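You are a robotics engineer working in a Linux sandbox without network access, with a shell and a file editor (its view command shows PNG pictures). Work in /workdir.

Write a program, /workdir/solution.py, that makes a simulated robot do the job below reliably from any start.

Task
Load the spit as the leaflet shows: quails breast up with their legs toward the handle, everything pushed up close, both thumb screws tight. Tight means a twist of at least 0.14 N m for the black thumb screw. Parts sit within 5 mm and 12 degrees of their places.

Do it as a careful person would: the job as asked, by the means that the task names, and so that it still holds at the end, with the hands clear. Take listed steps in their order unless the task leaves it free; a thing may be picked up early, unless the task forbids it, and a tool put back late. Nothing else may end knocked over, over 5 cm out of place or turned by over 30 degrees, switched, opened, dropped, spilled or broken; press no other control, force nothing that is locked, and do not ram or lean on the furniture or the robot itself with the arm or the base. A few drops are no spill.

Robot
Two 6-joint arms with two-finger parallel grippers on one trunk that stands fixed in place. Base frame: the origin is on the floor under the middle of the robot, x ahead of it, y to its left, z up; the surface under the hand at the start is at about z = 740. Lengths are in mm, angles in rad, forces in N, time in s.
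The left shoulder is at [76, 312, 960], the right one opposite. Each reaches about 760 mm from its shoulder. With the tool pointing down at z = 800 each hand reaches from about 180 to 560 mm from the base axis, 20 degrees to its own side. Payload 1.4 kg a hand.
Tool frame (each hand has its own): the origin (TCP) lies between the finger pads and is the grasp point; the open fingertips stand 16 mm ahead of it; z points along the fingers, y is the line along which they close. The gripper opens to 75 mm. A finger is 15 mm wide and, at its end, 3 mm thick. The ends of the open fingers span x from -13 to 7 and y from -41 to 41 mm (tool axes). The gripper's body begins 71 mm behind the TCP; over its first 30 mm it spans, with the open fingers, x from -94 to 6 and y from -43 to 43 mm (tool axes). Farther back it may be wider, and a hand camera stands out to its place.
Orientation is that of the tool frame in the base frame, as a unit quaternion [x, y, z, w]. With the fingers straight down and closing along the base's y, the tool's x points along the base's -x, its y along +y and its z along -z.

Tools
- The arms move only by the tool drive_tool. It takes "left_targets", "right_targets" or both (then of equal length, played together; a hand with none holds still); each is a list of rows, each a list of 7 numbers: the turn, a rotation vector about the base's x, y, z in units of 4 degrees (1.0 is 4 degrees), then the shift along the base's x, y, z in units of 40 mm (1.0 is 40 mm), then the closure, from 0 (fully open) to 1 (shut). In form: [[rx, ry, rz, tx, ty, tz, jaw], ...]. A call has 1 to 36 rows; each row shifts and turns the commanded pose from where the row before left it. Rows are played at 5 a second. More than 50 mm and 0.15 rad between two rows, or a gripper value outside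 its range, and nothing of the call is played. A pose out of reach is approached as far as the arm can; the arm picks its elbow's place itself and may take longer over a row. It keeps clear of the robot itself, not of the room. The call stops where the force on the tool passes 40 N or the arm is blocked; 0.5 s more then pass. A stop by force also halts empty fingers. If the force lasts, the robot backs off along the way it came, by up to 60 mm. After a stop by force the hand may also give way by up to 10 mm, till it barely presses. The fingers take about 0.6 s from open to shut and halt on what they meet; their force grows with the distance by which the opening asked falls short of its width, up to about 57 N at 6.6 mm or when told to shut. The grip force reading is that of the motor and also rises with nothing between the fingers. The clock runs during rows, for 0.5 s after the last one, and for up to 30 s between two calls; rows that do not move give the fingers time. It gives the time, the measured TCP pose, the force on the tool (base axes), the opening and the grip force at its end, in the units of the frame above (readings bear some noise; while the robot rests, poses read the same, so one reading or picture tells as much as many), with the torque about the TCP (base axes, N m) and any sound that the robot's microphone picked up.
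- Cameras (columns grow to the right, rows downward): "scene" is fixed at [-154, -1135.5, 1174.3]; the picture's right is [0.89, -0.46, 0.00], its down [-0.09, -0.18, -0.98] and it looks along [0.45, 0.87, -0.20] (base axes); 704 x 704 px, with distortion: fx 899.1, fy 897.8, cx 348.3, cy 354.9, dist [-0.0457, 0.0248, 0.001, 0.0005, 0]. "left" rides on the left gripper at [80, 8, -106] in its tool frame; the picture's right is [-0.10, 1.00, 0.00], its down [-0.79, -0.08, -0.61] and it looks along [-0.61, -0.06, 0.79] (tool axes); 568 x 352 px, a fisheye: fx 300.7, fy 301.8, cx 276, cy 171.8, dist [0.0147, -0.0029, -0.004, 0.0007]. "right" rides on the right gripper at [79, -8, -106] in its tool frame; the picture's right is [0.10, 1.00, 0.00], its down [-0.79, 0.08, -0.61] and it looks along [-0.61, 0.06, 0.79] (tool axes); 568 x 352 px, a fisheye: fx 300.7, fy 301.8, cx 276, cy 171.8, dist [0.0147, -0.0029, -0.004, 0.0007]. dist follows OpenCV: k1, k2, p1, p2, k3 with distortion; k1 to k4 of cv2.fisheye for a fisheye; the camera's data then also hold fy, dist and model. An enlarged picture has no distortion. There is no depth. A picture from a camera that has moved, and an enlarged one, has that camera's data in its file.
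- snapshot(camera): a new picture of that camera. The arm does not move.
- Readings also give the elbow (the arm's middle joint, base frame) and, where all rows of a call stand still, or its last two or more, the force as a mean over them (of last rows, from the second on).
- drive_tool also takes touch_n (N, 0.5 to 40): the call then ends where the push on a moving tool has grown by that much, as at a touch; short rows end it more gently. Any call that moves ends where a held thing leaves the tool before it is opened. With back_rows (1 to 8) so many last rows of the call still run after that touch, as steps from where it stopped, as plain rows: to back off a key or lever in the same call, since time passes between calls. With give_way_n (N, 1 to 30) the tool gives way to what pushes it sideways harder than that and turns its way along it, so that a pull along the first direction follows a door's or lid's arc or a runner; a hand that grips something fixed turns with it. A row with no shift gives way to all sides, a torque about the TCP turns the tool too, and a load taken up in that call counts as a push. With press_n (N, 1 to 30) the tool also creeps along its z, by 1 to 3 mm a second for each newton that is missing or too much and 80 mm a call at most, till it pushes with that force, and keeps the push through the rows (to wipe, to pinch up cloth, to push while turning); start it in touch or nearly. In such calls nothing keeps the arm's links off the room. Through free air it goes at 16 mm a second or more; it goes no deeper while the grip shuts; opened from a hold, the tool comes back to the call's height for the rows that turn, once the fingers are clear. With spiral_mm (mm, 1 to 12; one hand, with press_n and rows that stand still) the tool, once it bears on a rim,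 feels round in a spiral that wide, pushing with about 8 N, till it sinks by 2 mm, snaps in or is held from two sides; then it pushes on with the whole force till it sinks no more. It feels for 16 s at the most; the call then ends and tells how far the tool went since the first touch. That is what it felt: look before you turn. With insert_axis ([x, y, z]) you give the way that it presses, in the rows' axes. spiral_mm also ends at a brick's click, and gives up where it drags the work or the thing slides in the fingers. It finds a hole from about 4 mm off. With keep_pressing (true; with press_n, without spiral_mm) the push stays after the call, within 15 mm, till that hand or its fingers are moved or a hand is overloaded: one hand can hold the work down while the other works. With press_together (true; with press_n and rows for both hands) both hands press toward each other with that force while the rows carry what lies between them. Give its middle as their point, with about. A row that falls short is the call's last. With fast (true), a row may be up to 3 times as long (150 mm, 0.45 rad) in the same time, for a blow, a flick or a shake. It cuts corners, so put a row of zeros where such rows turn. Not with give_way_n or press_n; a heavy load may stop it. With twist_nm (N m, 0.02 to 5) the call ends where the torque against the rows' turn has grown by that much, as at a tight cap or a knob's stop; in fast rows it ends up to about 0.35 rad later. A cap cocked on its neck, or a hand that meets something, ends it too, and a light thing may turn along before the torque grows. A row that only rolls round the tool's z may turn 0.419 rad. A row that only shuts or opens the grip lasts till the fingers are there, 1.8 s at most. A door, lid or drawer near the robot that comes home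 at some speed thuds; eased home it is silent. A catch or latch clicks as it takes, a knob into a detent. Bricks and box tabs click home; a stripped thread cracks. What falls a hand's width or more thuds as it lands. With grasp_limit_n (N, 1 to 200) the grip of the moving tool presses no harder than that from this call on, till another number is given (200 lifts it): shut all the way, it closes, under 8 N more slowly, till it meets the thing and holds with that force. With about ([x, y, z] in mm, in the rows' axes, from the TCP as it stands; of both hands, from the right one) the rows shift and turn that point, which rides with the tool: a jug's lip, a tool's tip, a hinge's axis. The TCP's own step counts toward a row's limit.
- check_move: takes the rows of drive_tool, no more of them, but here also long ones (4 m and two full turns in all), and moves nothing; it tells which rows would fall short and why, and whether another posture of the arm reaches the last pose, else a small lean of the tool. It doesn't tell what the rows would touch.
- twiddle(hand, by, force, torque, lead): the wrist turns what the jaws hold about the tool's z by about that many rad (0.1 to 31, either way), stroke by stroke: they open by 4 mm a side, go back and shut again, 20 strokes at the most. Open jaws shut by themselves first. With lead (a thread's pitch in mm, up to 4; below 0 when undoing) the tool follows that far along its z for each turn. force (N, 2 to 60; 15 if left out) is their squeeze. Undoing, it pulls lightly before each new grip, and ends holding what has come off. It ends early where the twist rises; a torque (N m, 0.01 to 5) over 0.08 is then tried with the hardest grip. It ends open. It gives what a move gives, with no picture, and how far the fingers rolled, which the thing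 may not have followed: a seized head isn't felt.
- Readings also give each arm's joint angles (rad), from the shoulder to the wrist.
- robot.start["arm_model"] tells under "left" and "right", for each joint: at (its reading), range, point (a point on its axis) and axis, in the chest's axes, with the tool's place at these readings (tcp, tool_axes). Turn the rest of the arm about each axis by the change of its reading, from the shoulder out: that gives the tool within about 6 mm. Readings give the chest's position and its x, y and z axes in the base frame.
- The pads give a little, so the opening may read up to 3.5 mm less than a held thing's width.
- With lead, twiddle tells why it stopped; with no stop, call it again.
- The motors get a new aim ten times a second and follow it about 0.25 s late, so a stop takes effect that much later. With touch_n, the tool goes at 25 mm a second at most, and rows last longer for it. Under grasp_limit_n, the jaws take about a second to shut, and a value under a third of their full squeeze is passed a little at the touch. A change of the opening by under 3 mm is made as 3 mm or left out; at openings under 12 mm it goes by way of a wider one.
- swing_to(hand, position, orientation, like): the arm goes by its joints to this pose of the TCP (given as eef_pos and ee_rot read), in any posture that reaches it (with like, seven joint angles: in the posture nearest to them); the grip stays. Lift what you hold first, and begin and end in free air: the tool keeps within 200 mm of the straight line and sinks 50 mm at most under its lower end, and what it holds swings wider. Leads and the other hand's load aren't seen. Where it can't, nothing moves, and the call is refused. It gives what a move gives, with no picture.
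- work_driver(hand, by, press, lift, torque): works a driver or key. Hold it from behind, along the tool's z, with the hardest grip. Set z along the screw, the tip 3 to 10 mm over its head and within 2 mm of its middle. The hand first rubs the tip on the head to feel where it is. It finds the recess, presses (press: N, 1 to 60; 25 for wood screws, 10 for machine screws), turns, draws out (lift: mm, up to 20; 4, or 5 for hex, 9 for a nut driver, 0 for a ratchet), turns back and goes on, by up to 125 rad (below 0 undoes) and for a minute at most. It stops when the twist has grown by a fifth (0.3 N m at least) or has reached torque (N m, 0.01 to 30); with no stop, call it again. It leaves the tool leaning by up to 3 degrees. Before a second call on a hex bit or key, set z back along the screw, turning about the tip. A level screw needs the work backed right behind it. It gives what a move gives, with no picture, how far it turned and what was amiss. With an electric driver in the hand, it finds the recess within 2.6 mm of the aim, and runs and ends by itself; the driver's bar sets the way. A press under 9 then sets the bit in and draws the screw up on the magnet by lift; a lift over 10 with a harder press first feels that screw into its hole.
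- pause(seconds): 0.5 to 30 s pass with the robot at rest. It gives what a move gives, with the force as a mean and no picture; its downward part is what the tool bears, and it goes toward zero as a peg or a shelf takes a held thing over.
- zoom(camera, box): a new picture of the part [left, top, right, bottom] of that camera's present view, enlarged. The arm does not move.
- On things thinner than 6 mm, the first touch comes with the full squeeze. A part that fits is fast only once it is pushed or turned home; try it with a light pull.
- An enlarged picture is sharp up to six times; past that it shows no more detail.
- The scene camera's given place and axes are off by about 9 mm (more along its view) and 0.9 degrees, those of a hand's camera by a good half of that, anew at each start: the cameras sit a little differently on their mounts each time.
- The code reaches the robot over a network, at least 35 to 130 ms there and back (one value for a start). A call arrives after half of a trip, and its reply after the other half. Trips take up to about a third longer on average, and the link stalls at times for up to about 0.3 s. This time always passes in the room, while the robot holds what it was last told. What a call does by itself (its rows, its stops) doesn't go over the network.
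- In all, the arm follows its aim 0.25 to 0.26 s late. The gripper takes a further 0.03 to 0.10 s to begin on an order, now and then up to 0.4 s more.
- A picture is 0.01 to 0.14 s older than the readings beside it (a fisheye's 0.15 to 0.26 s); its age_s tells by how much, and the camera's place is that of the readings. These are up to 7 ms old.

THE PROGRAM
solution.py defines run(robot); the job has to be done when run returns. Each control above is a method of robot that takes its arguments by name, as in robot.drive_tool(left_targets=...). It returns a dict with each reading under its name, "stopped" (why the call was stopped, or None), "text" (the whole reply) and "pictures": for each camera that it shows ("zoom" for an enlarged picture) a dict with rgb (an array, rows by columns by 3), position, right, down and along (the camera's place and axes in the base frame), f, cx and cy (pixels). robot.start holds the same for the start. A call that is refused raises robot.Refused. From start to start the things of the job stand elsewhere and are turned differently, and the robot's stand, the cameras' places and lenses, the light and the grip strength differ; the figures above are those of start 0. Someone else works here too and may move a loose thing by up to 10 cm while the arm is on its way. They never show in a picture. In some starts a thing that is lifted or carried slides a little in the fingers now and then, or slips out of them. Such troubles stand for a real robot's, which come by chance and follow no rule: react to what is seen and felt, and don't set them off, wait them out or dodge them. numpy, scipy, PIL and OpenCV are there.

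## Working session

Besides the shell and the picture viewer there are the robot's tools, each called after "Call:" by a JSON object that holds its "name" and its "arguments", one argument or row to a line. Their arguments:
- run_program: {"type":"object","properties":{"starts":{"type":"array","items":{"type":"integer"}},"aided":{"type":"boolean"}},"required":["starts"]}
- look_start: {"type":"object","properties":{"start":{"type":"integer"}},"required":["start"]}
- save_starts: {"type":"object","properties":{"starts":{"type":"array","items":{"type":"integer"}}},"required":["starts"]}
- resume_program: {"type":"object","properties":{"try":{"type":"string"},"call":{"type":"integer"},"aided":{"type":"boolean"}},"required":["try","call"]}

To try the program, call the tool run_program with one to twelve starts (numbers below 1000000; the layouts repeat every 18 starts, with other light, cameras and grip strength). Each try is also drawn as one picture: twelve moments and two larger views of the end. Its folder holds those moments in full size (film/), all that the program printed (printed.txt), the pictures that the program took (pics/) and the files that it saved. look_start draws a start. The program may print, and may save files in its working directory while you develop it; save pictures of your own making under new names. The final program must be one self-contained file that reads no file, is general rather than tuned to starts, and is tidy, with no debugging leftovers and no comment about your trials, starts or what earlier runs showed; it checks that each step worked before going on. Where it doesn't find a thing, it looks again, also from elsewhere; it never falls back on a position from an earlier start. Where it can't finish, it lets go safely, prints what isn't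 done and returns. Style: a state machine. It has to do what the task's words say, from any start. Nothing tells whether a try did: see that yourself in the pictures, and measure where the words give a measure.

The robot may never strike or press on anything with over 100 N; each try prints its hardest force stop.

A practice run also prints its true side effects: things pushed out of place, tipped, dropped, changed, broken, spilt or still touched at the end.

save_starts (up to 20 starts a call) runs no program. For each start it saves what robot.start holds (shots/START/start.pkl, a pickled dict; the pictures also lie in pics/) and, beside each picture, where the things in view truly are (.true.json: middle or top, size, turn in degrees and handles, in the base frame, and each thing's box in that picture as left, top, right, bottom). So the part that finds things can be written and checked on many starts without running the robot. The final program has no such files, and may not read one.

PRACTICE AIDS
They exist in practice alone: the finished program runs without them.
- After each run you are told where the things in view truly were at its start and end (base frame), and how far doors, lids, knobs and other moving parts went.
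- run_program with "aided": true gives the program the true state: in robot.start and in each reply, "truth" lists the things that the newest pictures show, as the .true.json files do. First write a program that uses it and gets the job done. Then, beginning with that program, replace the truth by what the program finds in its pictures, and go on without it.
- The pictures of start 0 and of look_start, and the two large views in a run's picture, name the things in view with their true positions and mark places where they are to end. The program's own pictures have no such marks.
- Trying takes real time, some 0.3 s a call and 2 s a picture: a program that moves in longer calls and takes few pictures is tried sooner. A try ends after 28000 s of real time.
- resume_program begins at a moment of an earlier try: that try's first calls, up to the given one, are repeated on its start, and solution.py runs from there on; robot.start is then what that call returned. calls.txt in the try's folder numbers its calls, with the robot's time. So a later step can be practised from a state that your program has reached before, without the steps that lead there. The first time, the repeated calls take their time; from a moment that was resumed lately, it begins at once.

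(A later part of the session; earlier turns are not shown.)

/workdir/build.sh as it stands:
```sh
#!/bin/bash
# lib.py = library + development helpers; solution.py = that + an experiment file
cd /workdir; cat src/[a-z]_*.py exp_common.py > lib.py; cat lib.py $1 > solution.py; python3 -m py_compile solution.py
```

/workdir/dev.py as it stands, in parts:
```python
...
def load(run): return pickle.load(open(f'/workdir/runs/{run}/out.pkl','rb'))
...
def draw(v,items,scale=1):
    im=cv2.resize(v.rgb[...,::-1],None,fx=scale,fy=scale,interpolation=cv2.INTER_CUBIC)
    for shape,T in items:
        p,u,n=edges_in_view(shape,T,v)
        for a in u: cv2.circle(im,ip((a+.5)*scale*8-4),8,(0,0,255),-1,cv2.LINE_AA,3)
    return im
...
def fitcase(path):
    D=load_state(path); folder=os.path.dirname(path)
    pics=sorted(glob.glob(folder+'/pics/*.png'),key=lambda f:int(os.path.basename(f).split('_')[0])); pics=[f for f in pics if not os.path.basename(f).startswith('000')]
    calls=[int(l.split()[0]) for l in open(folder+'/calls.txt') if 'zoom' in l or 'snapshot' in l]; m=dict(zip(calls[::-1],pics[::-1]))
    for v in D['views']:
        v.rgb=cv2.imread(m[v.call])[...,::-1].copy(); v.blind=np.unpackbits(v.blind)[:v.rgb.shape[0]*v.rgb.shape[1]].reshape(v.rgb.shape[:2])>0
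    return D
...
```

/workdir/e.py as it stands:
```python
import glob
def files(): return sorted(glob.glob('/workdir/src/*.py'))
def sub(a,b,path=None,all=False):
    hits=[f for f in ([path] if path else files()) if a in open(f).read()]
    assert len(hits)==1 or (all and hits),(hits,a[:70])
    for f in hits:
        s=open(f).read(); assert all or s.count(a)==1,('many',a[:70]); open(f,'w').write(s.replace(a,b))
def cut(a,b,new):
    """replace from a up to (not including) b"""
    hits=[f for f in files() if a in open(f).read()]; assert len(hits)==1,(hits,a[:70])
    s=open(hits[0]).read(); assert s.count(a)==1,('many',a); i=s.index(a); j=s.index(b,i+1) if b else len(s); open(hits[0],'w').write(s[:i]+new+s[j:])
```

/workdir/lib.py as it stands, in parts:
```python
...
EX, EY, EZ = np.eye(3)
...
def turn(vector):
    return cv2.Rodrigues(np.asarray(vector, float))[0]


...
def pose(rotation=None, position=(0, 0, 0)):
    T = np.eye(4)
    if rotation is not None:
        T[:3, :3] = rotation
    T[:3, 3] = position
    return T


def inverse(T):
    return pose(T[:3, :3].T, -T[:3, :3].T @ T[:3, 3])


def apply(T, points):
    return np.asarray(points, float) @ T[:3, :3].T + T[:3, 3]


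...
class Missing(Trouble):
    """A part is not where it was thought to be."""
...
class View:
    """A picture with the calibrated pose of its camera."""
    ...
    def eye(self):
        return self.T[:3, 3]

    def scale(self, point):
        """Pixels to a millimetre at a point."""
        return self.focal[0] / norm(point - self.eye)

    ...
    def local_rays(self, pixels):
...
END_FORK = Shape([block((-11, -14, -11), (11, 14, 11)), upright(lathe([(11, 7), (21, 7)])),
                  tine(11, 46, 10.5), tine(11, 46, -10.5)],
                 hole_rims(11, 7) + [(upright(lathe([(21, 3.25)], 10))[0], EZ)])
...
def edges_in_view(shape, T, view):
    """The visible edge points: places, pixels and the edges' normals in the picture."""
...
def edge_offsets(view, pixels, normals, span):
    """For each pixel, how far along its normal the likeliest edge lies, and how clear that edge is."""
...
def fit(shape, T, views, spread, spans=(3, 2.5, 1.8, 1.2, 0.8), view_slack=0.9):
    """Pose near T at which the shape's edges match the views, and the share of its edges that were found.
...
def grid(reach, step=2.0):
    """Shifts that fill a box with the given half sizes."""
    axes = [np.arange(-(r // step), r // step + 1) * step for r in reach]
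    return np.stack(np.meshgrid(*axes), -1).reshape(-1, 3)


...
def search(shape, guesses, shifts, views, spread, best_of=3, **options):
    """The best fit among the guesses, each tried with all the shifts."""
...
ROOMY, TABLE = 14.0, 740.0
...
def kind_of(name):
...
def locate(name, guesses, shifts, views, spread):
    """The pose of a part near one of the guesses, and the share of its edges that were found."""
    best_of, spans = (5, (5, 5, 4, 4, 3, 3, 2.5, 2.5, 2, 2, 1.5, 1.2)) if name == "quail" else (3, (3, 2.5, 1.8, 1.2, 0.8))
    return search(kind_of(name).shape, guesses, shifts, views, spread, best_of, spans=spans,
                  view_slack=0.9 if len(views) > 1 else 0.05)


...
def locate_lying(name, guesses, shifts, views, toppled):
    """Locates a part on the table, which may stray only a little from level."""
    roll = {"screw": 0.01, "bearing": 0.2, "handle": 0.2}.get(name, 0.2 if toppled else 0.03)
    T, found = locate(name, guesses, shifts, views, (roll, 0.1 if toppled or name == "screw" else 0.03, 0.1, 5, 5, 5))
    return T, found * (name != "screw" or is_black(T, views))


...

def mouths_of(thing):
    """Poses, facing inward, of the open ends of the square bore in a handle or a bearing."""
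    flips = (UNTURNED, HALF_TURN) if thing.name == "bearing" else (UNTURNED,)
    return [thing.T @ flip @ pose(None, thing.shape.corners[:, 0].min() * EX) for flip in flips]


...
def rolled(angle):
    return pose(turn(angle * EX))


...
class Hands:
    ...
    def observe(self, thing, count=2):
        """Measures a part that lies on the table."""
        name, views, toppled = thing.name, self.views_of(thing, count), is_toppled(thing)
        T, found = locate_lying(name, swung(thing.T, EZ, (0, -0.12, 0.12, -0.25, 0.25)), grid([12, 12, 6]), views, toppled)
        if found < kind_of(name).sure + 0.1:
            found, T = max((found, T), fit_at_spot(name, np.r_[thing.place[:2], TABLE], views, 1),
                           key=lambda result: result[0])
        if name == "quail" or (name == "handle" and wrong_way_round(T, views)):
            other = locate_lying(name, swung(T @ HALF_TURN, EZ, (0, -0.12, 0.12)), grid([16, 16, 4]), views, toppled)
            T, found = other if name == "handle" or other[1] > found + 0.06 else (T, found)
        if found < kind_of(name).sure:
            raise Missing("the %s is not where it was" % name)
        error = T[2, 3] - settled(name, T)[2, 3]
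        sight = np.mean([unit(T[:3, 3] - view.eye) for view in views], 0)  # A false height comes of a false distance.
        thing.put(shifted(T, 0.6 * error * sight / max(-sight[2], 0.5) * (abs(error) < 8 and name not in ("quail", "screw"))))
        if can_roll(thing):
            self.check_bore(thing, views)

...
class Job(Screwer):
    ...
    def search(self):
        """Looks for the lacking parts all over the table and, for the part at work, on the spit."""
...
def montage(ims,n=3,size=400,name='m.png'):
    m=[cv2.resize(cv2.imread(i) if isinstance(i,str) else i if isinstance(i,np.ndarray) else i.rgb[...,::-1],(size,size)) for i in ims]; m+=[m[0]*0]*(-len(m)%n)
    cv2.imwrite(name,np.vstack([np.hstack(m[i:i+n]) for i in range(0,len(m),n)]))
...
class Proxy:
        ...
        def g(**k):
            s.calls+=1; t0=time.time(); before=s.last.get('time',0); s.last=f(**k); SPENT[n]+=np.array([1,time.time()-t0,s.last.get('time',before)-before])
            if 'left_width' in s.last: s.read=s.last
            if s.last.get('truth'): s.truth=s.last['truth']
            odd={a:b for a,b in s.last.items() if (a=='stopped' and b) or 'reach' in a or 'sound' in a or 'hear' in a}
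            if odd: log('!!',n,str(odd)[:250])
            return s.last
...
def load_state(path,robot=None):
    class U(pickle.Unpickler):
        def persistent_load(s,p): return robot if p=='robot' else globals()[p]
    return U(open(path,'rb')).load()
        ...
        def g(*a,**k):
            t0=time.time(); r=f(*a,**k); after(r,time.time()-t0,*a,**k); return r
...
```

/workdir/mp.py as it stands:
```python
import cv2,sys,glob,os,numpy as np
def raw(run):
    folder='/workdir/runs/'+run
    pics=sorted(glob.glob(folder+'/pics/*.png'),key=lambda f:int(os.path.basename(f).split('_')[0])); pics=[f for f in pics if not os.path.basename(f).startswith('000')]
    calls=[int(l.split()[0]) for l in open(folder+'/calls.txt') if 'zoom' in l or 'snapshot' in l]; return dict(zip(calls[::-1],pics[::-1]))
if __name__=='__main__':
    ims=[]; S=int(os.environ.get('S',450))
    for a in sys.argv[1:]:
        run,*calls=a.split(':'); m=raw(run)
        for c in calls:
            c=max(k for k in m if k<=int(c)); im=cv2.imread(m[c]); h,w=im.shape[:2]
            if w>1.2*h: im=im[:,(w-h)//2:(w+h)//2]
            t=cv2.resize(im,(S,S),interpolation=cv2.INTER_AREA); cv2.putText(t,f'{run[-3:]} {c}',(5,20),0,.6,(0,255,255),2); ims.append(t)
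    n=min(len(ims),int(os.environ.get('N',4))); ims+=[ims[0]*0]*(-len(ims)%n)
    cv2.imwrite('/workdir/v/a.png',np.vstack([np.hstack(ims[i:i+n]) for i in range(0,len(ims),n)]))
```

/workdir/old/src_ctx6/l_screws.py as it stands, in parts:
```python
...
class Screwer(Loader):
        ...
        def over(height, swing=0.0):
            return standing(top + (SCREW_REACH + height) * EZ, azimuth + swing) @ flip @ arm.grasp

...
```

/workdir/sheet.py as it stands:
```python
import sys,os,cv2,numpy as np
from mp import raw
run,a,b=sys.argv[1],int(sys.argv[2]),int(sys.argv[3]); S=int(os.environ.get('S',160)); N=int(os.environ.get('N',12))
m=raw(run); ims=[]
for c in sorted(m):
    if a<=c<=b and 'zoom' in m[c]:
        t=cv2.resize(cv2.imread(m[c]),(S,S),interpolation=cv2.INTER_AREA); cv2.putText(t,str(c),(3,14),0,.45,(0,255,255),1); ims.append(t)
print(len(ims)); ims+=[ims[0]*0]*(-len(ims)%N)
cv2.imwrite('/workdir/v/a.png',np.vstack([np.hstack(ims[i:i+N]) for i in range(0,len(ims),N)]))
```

View /workdir/v/a.png

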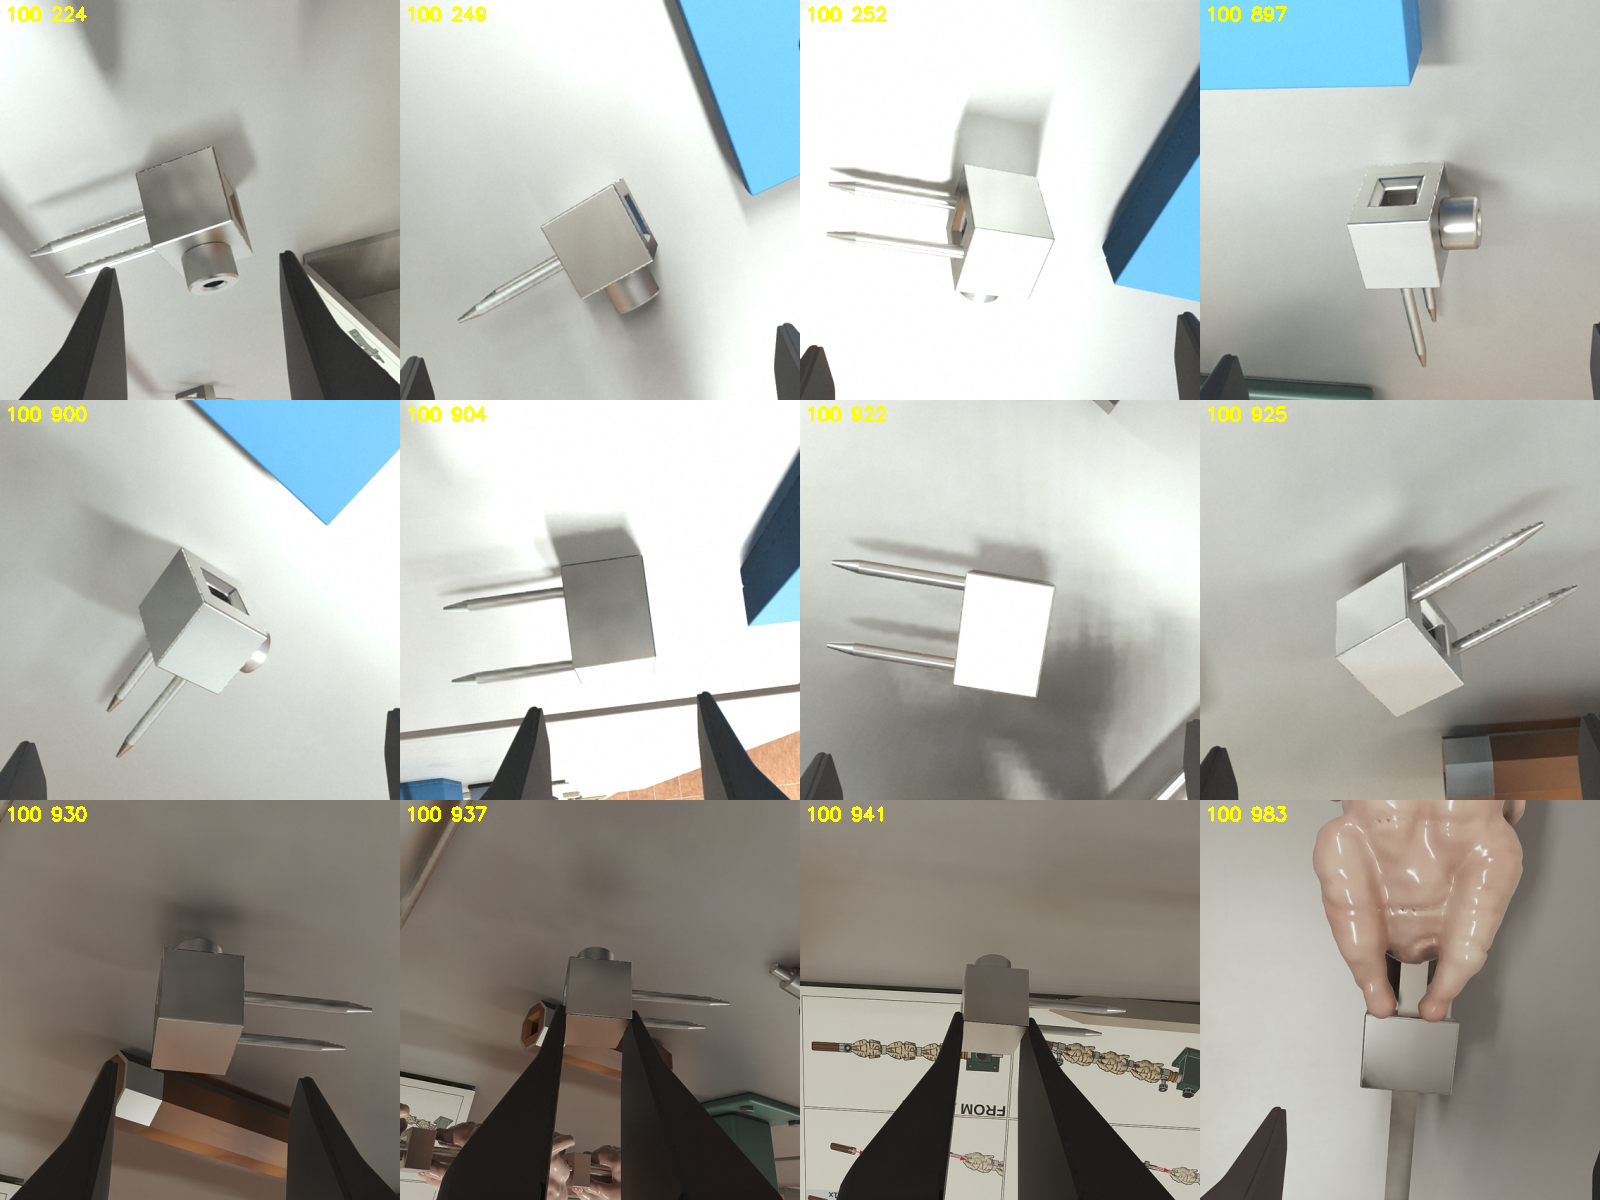

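```bash
cd /workdir && ./build.sh exp9.py && cat > t75.py <<'E'
from dev import *
import json
from mp import raw
def pair(T,views):
    return [fit(END_FORK,T@rolled(r),views,(.05,.03,.05,2,2,2),spans=(1.8,1.2,.8),view_slack=.9 if len(views)>1 else .05)[1] for r in (0,np.pi)]
if sys.argv[1]=='a':
    fs=sorted(glob.glob('runs/05[0-5]_*/f*_observe_en.pkl')+glob.glob('runs/049_*/f*_observe_en.pkl')); out=[]
    for f in fs:
        try: D=fitcase(f)
        except Exception as e: continue
        if D['f']<.4: continue
        a,b=pair(D['T'],D['views']); out.append((a-b,a,b,f[5:],D['T'][2,2],D['T'][2,3],D['truth'],len(D['views'])))
    out.sort(); print(len(out),np.percentile([o[0]*100 for o in out],[1,5,25,50,75]),np.percentile([o[1]*100 for o in out],[1,5,25,50,75]))
    for o in out[:14]+[o for o in out[14:] if o[4]<.8]: print('%.2f %.2f %.2f %s up%.1f z%.0f %s n%d'%o)
else:
    m=raw('056_start100'); ims=[]
    for c in (208,211,214,217,220,224,249,252,897,900,904,922,925,930):
        j=json.load(open(m[c][:-3]+'json')); j['rgb']=cv2.imread(m[c])[...,::-1].copy()
        v=View(j,pose(np.c_[j['right'],j['down'],j['along']],j['position']))
        ray=v.T[:3,:3]@v.local_rays(v.size/2.); best=(0,None)
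        for dz in (0,-12,12):
            p=v.eye+ray*(TABLE+12+dz-v.eye[2])/ray[2]
            for rest in kind_of('end fork').rests[:2]:
                gs=[pose(turn(y*EZ)@rest[:3,:3],p) for y in np.arange(36)*np.pi/18]
                T,f=locate('end fork',gs+[g@rolled(np.pi) for g in gs],grid([18,18,0]),[v],(.15,.15,.15,8,8,8))
                if f>best[0]: best=(f,T)
        T=best[1]; print(c,np.array(pair(T,[v]))*100,T[:3,2]*57.3,flush=True); ims.append(draw(v,[(END_FORK,T)]))
    montage(ims,5,320,'v/a.png')
E
(timeout 500 python t75.py a > o1.txt 2>&1 &); timeout 500 python t75.py b; sleep 20; cat o1.txt
```

```text
208 [56.6 52.4] [-2.2  0.2 57.3]
211 [83.5 84.8] [ 0.1 -0.1 57.3]
214 [78. 77.] [-1.3 -0.5 57.3]
217 [79.6 78.7] [  0.3  -0.  -57.3]
220 [90.3 91. ] [-2.3  0.9 57.2]
224 [76.7 76.9] [  2.5   0.1 -57.2]
249 [84.8 80.1] [-1.4 57.3 -0.1]
252 [51.4 42.1] [-2.1 57.3 -0. ]
897 [76.9 68.7] [-1.2 57.3  1.2]
900 [74.  62.6] [-1.6 57.3  1.1]
904 [50.1 43.1] [-5.6 57.  -1.6]
922 [85.7 73.6] [ -2.9   1.7 -57.2]
925 [83.8 69.8] [  0.9  -2.6 -57.2]
930 [57.1 51.5] [  1.4   5.  -57.1]
216 [-4.5 -3.2 -1.4  0.2  2. ] [49.2 56.7 66.6 72.9 78. ]
-0.06 0.51 0.57 054_start36/f2251_observe_en.pkl up1.0 z752 TRUE [451, 513, 756] y167 t0 n2
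-0.05 0.63 0.68 054_start49/f1788_observe_en.pkl up1.0 z753 TRUE [570, 466, 756] y5 t0 n2
-0.05 0.76 0.81 050_start28/f1100_observe_en.pkl up1.0 z748 TRUE [428, 163, 756] y122 t0 n2
-0.04 0.82 0.86 050_start28/f0309_observe_en.pkl up1.0 z748 TRUE [437, 176, 756] y129 t0 n2
-0.04 0.67 0.71 050_start23/f1164_observe_en.pkl up1.0 z753 TRUE [455, -158, 756] y2 t0 n2
-0.04 0.71 0.75 050_start30/f0306_observe_en.pkl up1.0 z750 TRUE [547, 99, 756] y-61 t0 n2
-0.04 0.49 0.53 054_start42/f1031_observe_en.pkl up-0.0 z752 TRUE [303, 241, 754] y111 t90 n2
-0.04 0.72 0.76 050_start22/f0292_observe_en.pkl up1.0 z752 TRUE [414, 335, 756] y-60 t0 n2
-0.03 0.57 0.60 055_start47/f0357_observe_en.pkl up1.0 z755 TRUE [425, 11, 756] y1 t0 n2
-0.03 0.74 0.77 050_start35/f1182_observe_en.pkl up1.0 z751 TRUE [592, 327, 756] y14 t0 n2
-0.03 0.71 0.75 050_start28/f0231_observe_en.pkl up1.0 z748 TRUE [523, 430, 756] y178 t0 n2
-0.03 0.65 0.68 055_start52/f1117_observe_en.pkl up1.0 z752 TRUE [539, 486, 756] y161 t0 n2
-0.03 0.74 0.77 055_start51/f0848_observe_en.pkl up1.0 z750 TRUE [420, -120, 756] y34 t0 n2
-0.03 0.76 0.79 050_start45/f1482_observe_en.pkl up1.0 z752 TRUE [420, -62, 756] y-171 t0 n2
-0.00 0.86 0.87 054_start42/f1005_observe_en.pkl up-1.0 z749 TRUE [632, 398, 756] y47 t0 n2
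0.00 0.81 0.81 054_start48/f1326_observe_en.pkl up-1.0 z749 TRUE [562, -11, 756] y115 t0 n2
0.00 0.75 0.75 049_start4/f1398_observe_en.pkl up-0.0 z752 TRUE [344, 10, 754] y122 t90 n2
0.02 0.62 0.60 054_start42/f0970_observe_en.pkl up-1.0 z754 TRUE [621, 406, 756] y85 t0 n2
0.04 0.75 0.71 050_start45/f1421_observe_en.pkl up-0.0 z755 TRUE [426, -129, 754] y116 t90 n2
0.06 0.65 0.59 054_start42/f1058_observe_en.pkl up-0.0 z754 TRUE [303, 241, 754] y111 t90 n3
0.06 0.74 0.68 050_start45/f1386_observe_en.pkl up-0.0 z753 TRUE [452, -150, 754] y110 t90 n2
0.06 0.79 0.73 054_start42/f1065_observe_en.pkl up-0.0 z754 TRUE [303, 241, 754] y111 t90 n2
0.08 0.69 0.61 049_start7/f0978_observe_en.pkl up-0.0 z751 TRUE [470, 402, 768] y7 t90 n2
0.09 0.78 0.69 049_start7/f1002_observe_en.pkl up-0.0 z752 TRUE [403, 45, 768] y63 t90 n2
0.09 0.68 0.59 049_start7/f1009_observe_en.pkl up-0.0 z751 TRUE [403, 45, 768] y63 t90 n2
0.11 0.76 0.65 054_start21/f1165_observe_en.pkl up0.0 z754 TRUE [458, -131, 754] y32 t90 n2
```

View /workdir/v/a.png

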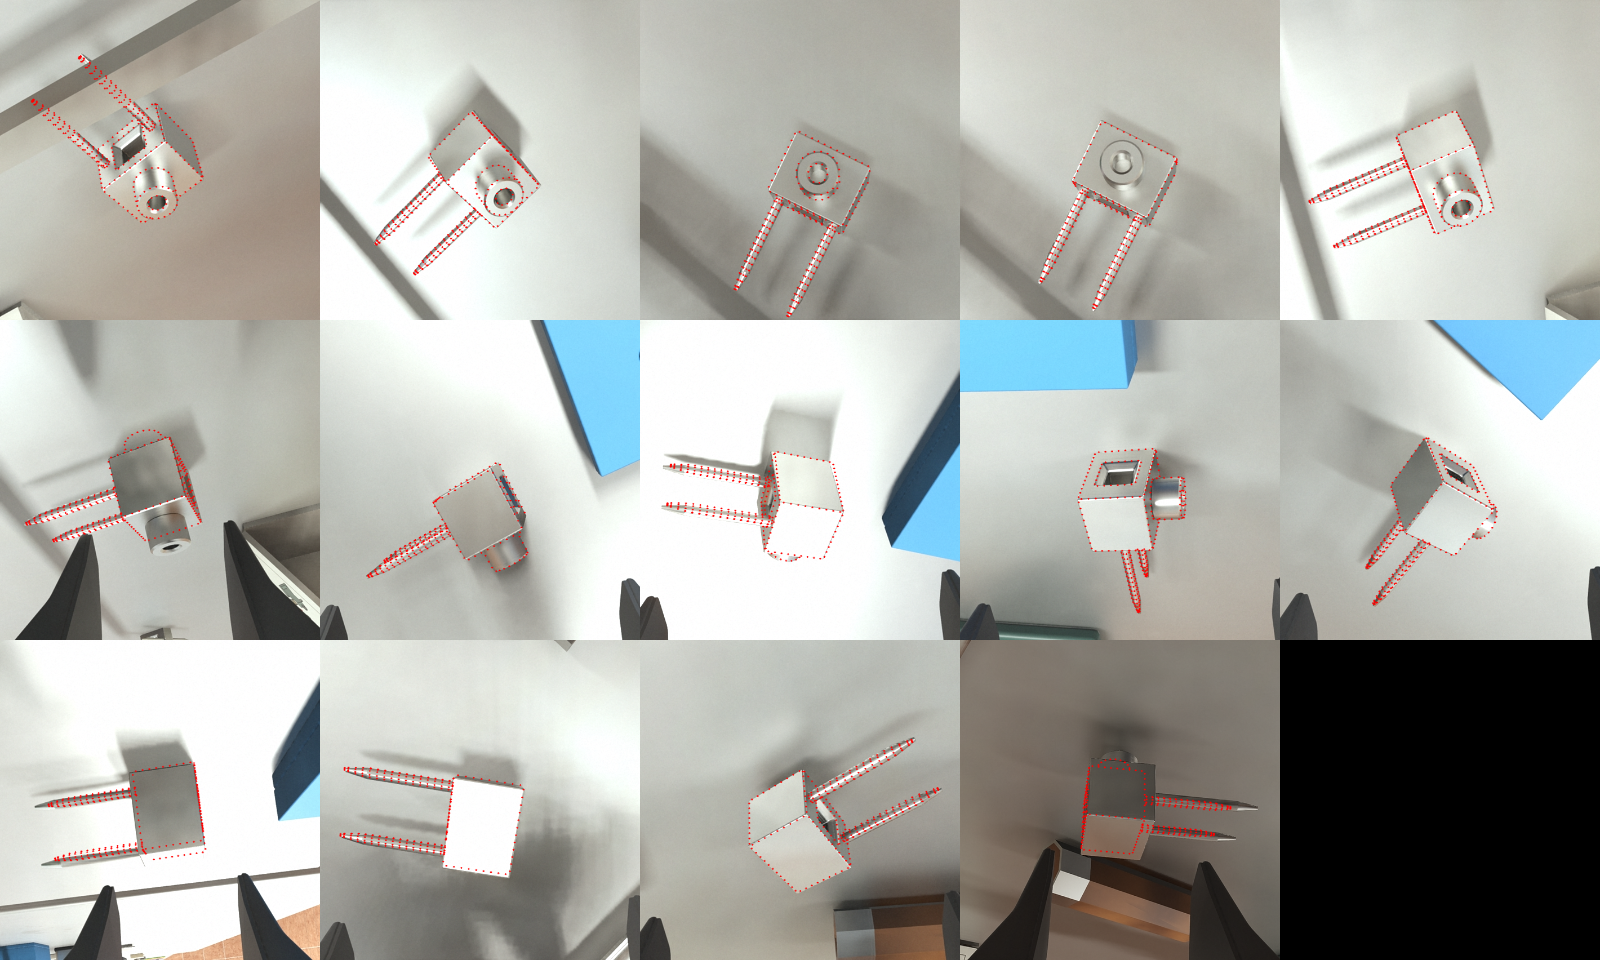

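```bash
cd /workdir && cat > ed31.py <<'E'
from e import *
sub('''def mouths_of(thing):''','''def boss_shows(T, views):
    """How many edge points speak for the boss of an end fork at T, less those that speak against it."""
    total = 0.0
    for view in views:
        seen, _ = fit(END_FORK, T, [view], (0.02, 0.02, 0.02, 2, 2, 2), spans=(1.8, 1.2, 0.8), view_slack=0.05)
        points, pixels, normals = edges_in_view(END_FORK, seen, view)
        boss, span = apply(inverse(seen), points)[:, 2] > 12, max(0.8 * view.scale(T[:3, 3]), 2.0)
        if boss.any():
            offsets, clear = edge_offsets(view, pixels[boss], normals[boss], span)
            total += np.sum(clear * (np.abs(offsets) < 0.7 * span) - 0.3)
    return total


def mouths_of(thing):''')
sub('''            raise Missing("the %s is not where it was" % name)
        error =''','''            raise Missing("the %s is not where it was" % name)
        if name == "end fork":  # Its block and tines look the same when it is turned over.
            T = max((T, T @ rolled(np.pi)), key=lambda way_up: boss_shows(way_up, views))
        error =''')
E
python ed31.py && ./build.sh exp9.py && sed -i 's/^    return \[fit(END_FORK.*/    return [boss_shows(T@rolled(r),views)\/100 for r in (0,np.pi)]/' t75.py && (timeout 500 python t75.py a > o1.txt 2>&1 &); sleep 2; timeout 500 python t75.py b; sleep 40; cat o1.txt
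```

```text
208 [18.5 -0.9] [-2.2  0.2 57.3]
211 [22.  0.] [ 0.1 -0.1 57.3]
214 [14.5  0. ] [-1.3 -0.5 57.3]
217 [ 0.  20.1] [  0.3  -0.  -57.3]
220 [24.4  0. ] [-2.3  0.9 57.2]
224 [-1.5 18.4] [  2.5   0.1 -57.2]
249 [ 8.1 -4.2] [-1.4 57.3 -0.1]
252 [-0.1 -9.3] [-2.1 57.3 -0. ]
897 [18.4 -4.3] [-1.2 57.3  1.2]
900 [ 5.8 -6. ] [-1.6 57.3  1.1]
904 [ 0.  -8.8] [-5.6 57.  -1.6]
922 [ 0.  -8.9] [ -2.9   1.7 -57.2]
925 [ 0.  -9.6] [  0.9  -2.6 -57.2]
930 [ 1.  -4.6] [  1.4   5.  -57.1]
216 [-23.7  17.8  33.9  40.8  45.2] [-0.3 11.6 33.7 40.3 45.1]
-0.44 -0.01 0.43 054_start48/f1326_observe_en.pkl up-1.0 z749 TRUE [562, -11, 756] y115 t0 n2
-0.40 0.02 0.42 054_start42/f1005_observe_en.pkl up-1.0 z749 TRUE [632, 398, 756] y47 t0 n2
-0.25 -0.01 0.24 054_start42/f0970_observe_en.pkl up-1.0 z754 TRUE [621, 406, 756] y85 t0 n2
-0.17 -0.13 0.04 054_start42/f1031_observe_en.pkl up-0.0 z752 TRUE [303, 241, 754] y111 t90 n2
0.06 0.08 0.01 055_start47/f0357_observe_en.pkl up1.0 z755 TRUE [425, 11, 756] y1 t0 n2
0.09 0.09 0.00 054_start49/f1788_observe_en.pkl up1.0 z753 TRUE [570, 466, 756] y5 t0 n2
0.13 0.10 -0.03 049_start15/f0291_observe_en.pkl up1.0 z752 TRUE [464, 106, 756] y-34 t0 n2
0.13 0.12 -0.01 049_start15/f0922_observe_en.pkl up1.0 z751 TRUE [497, -130, 756] y29 t0 n2
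0.15 0.14 -0.01 055_start50/f0167_observe_en.pkl up1.0 z750 TRUE [623, 27, 756] y118 t0 n2
0.17 0.18 0.01 054_start53/f0187_observe_en.pkl up1.0 z753 TRUE [619, -15, 756] y-43 t0 n2
0.18 0.17 -0.01 054_start48/f1294_observe_en.pkl up1.0 z743 TRUE [569, -9, 756] y117 t0 n2
0.18 0.16 -0.02 049_start17/f0199_observe_en.pkl up1.0 z747 TRUE [603, -14, 756] y-32 t0 n2
0.18 0.17 -0.01 050_start31/f1028_observe_en.pkl up1.0 z749 TRUE [570, 466, 756] y5 t0 n2
0.19 0.18 -0.01 055_start71/f1198_observe_en.pkl up1.0 z750 TRUE [592, 327, 756] y14 t0 n2
0.21 0.10 -0.11 050_start45/f1421_observe_en.pkl up-0.0 z755 TRUE [426, -129, 754] y116 t90 n2
0.23 0.09 -0.15 054_start21/f1165_observe_en.pkl up0.0 z754 TRUE [458, -131, 754] y32 t90 n2
0.26 0.11 -0.15 049_start7/f1002_observe_en.pkl up-0.0 z752 TRUE [403, 45, 768] y63 t90 n2
0.26 0.16 -0.10 050_start45/f1386_observe_en.pkl up-0.0 z753 TRUE [452, -150, 754] y110 t90 n2
0.30 0.15 -0.15 049_start7/f1009_observe_en.pkl up-0.0 z751 TRUE [403, 45, 768] y63 t90 n2
0.30 0.09 -0.21 049_start7/f0978_observe_en.pkl up-0.0 z751 TRUE [470, 402, 768] y7 t90 n2
0.33 0.28 -0.05 049_start4/f1398_observe_en.pkl up-0.0 z752 TRUE [344, 10, 754] y122 t90 n2
0.45 0.38 -0.08 054_start42/f1065_observe_en.pkl up-0.0 z754 TRUE [303, 241, 754] y111 t90 n2
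0.59 0.39 -0.20 054_start42/f1058_observe_en.pkl up-0.0 z754 TRUE [303, 241, 754] y111 t90 n3
```

```bash
cd /workdir && cat > t76.py <<'E'
from dev import *
import re
fs=sorted(glob.glob('runs/04[4-9]_*/f*_observe_qu.pkl')+glob.glob('runs/05[0-5]_*/f*_observe_qu.pkl')); n=0
for i,f in enumerate(fs):
    try: D=load_state(f)
    except Exception: continue
    t=re.search(r't(\d+)$',D['truth']); odd=(t and int(t.group(1))>20) or D['T'][2,2]<.9
    if not odd and i%14: continue
    D=fitcase(f); T=D['T']; vs=D['views']; out=[]
    for rest in kind_of('quail').rests:
        gs=[pose(turn((np.arctan2(T[1,0],T[0,0])+y)*EZ),np.r_[T[:2,3],TABLE])@rest for y in (0,-.12,.12)]
        out.append(locate_lying('quail',gs,grid([12,12,8]),vs,len(out)>0)[1]*100)
    print(f[5:-15],'%.2f up%.2f'%(D['f'],T[2,2]),D['truth'],np.round(out),flush=True)
E
timeout 550 python t76.py; grep -c "bearing is not seen" runs/05[0-5]_*/printed.txt | grep -v ":0"
```

```text
runs/054_start48/printed.txt:1
runs/054_start49/printed.txt:1
runs/054_start53/printed.txt:1Traceback (most recent call last):
  File "/workdir/t76.py", line 9, in <module>
    D=fitcase(f); T=D['T']; vs=D['views']; out=[]
  File "/workdir/dev.py", line 58, in fitcase
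    v.rgb=cv2.imread(m[v.call])[...,::-1].copy(); v.blind=np.unpackbits(v.blind)[:v.rgb.shape[0]*v.rgb.shape[1]].reshape(v.rgb.shape[:2])>0
                     ~^^^^^^^^
KeyError: 338
```

```bash
cd /workdir && S=200 N=10 timeout 200 python sheet.py 056_start109 150 300 && cp v/a.png v/b.png; S=200 N=10 timeout 200 python sheet.py 056_start103 1330 1950
```

```text
22
64
```

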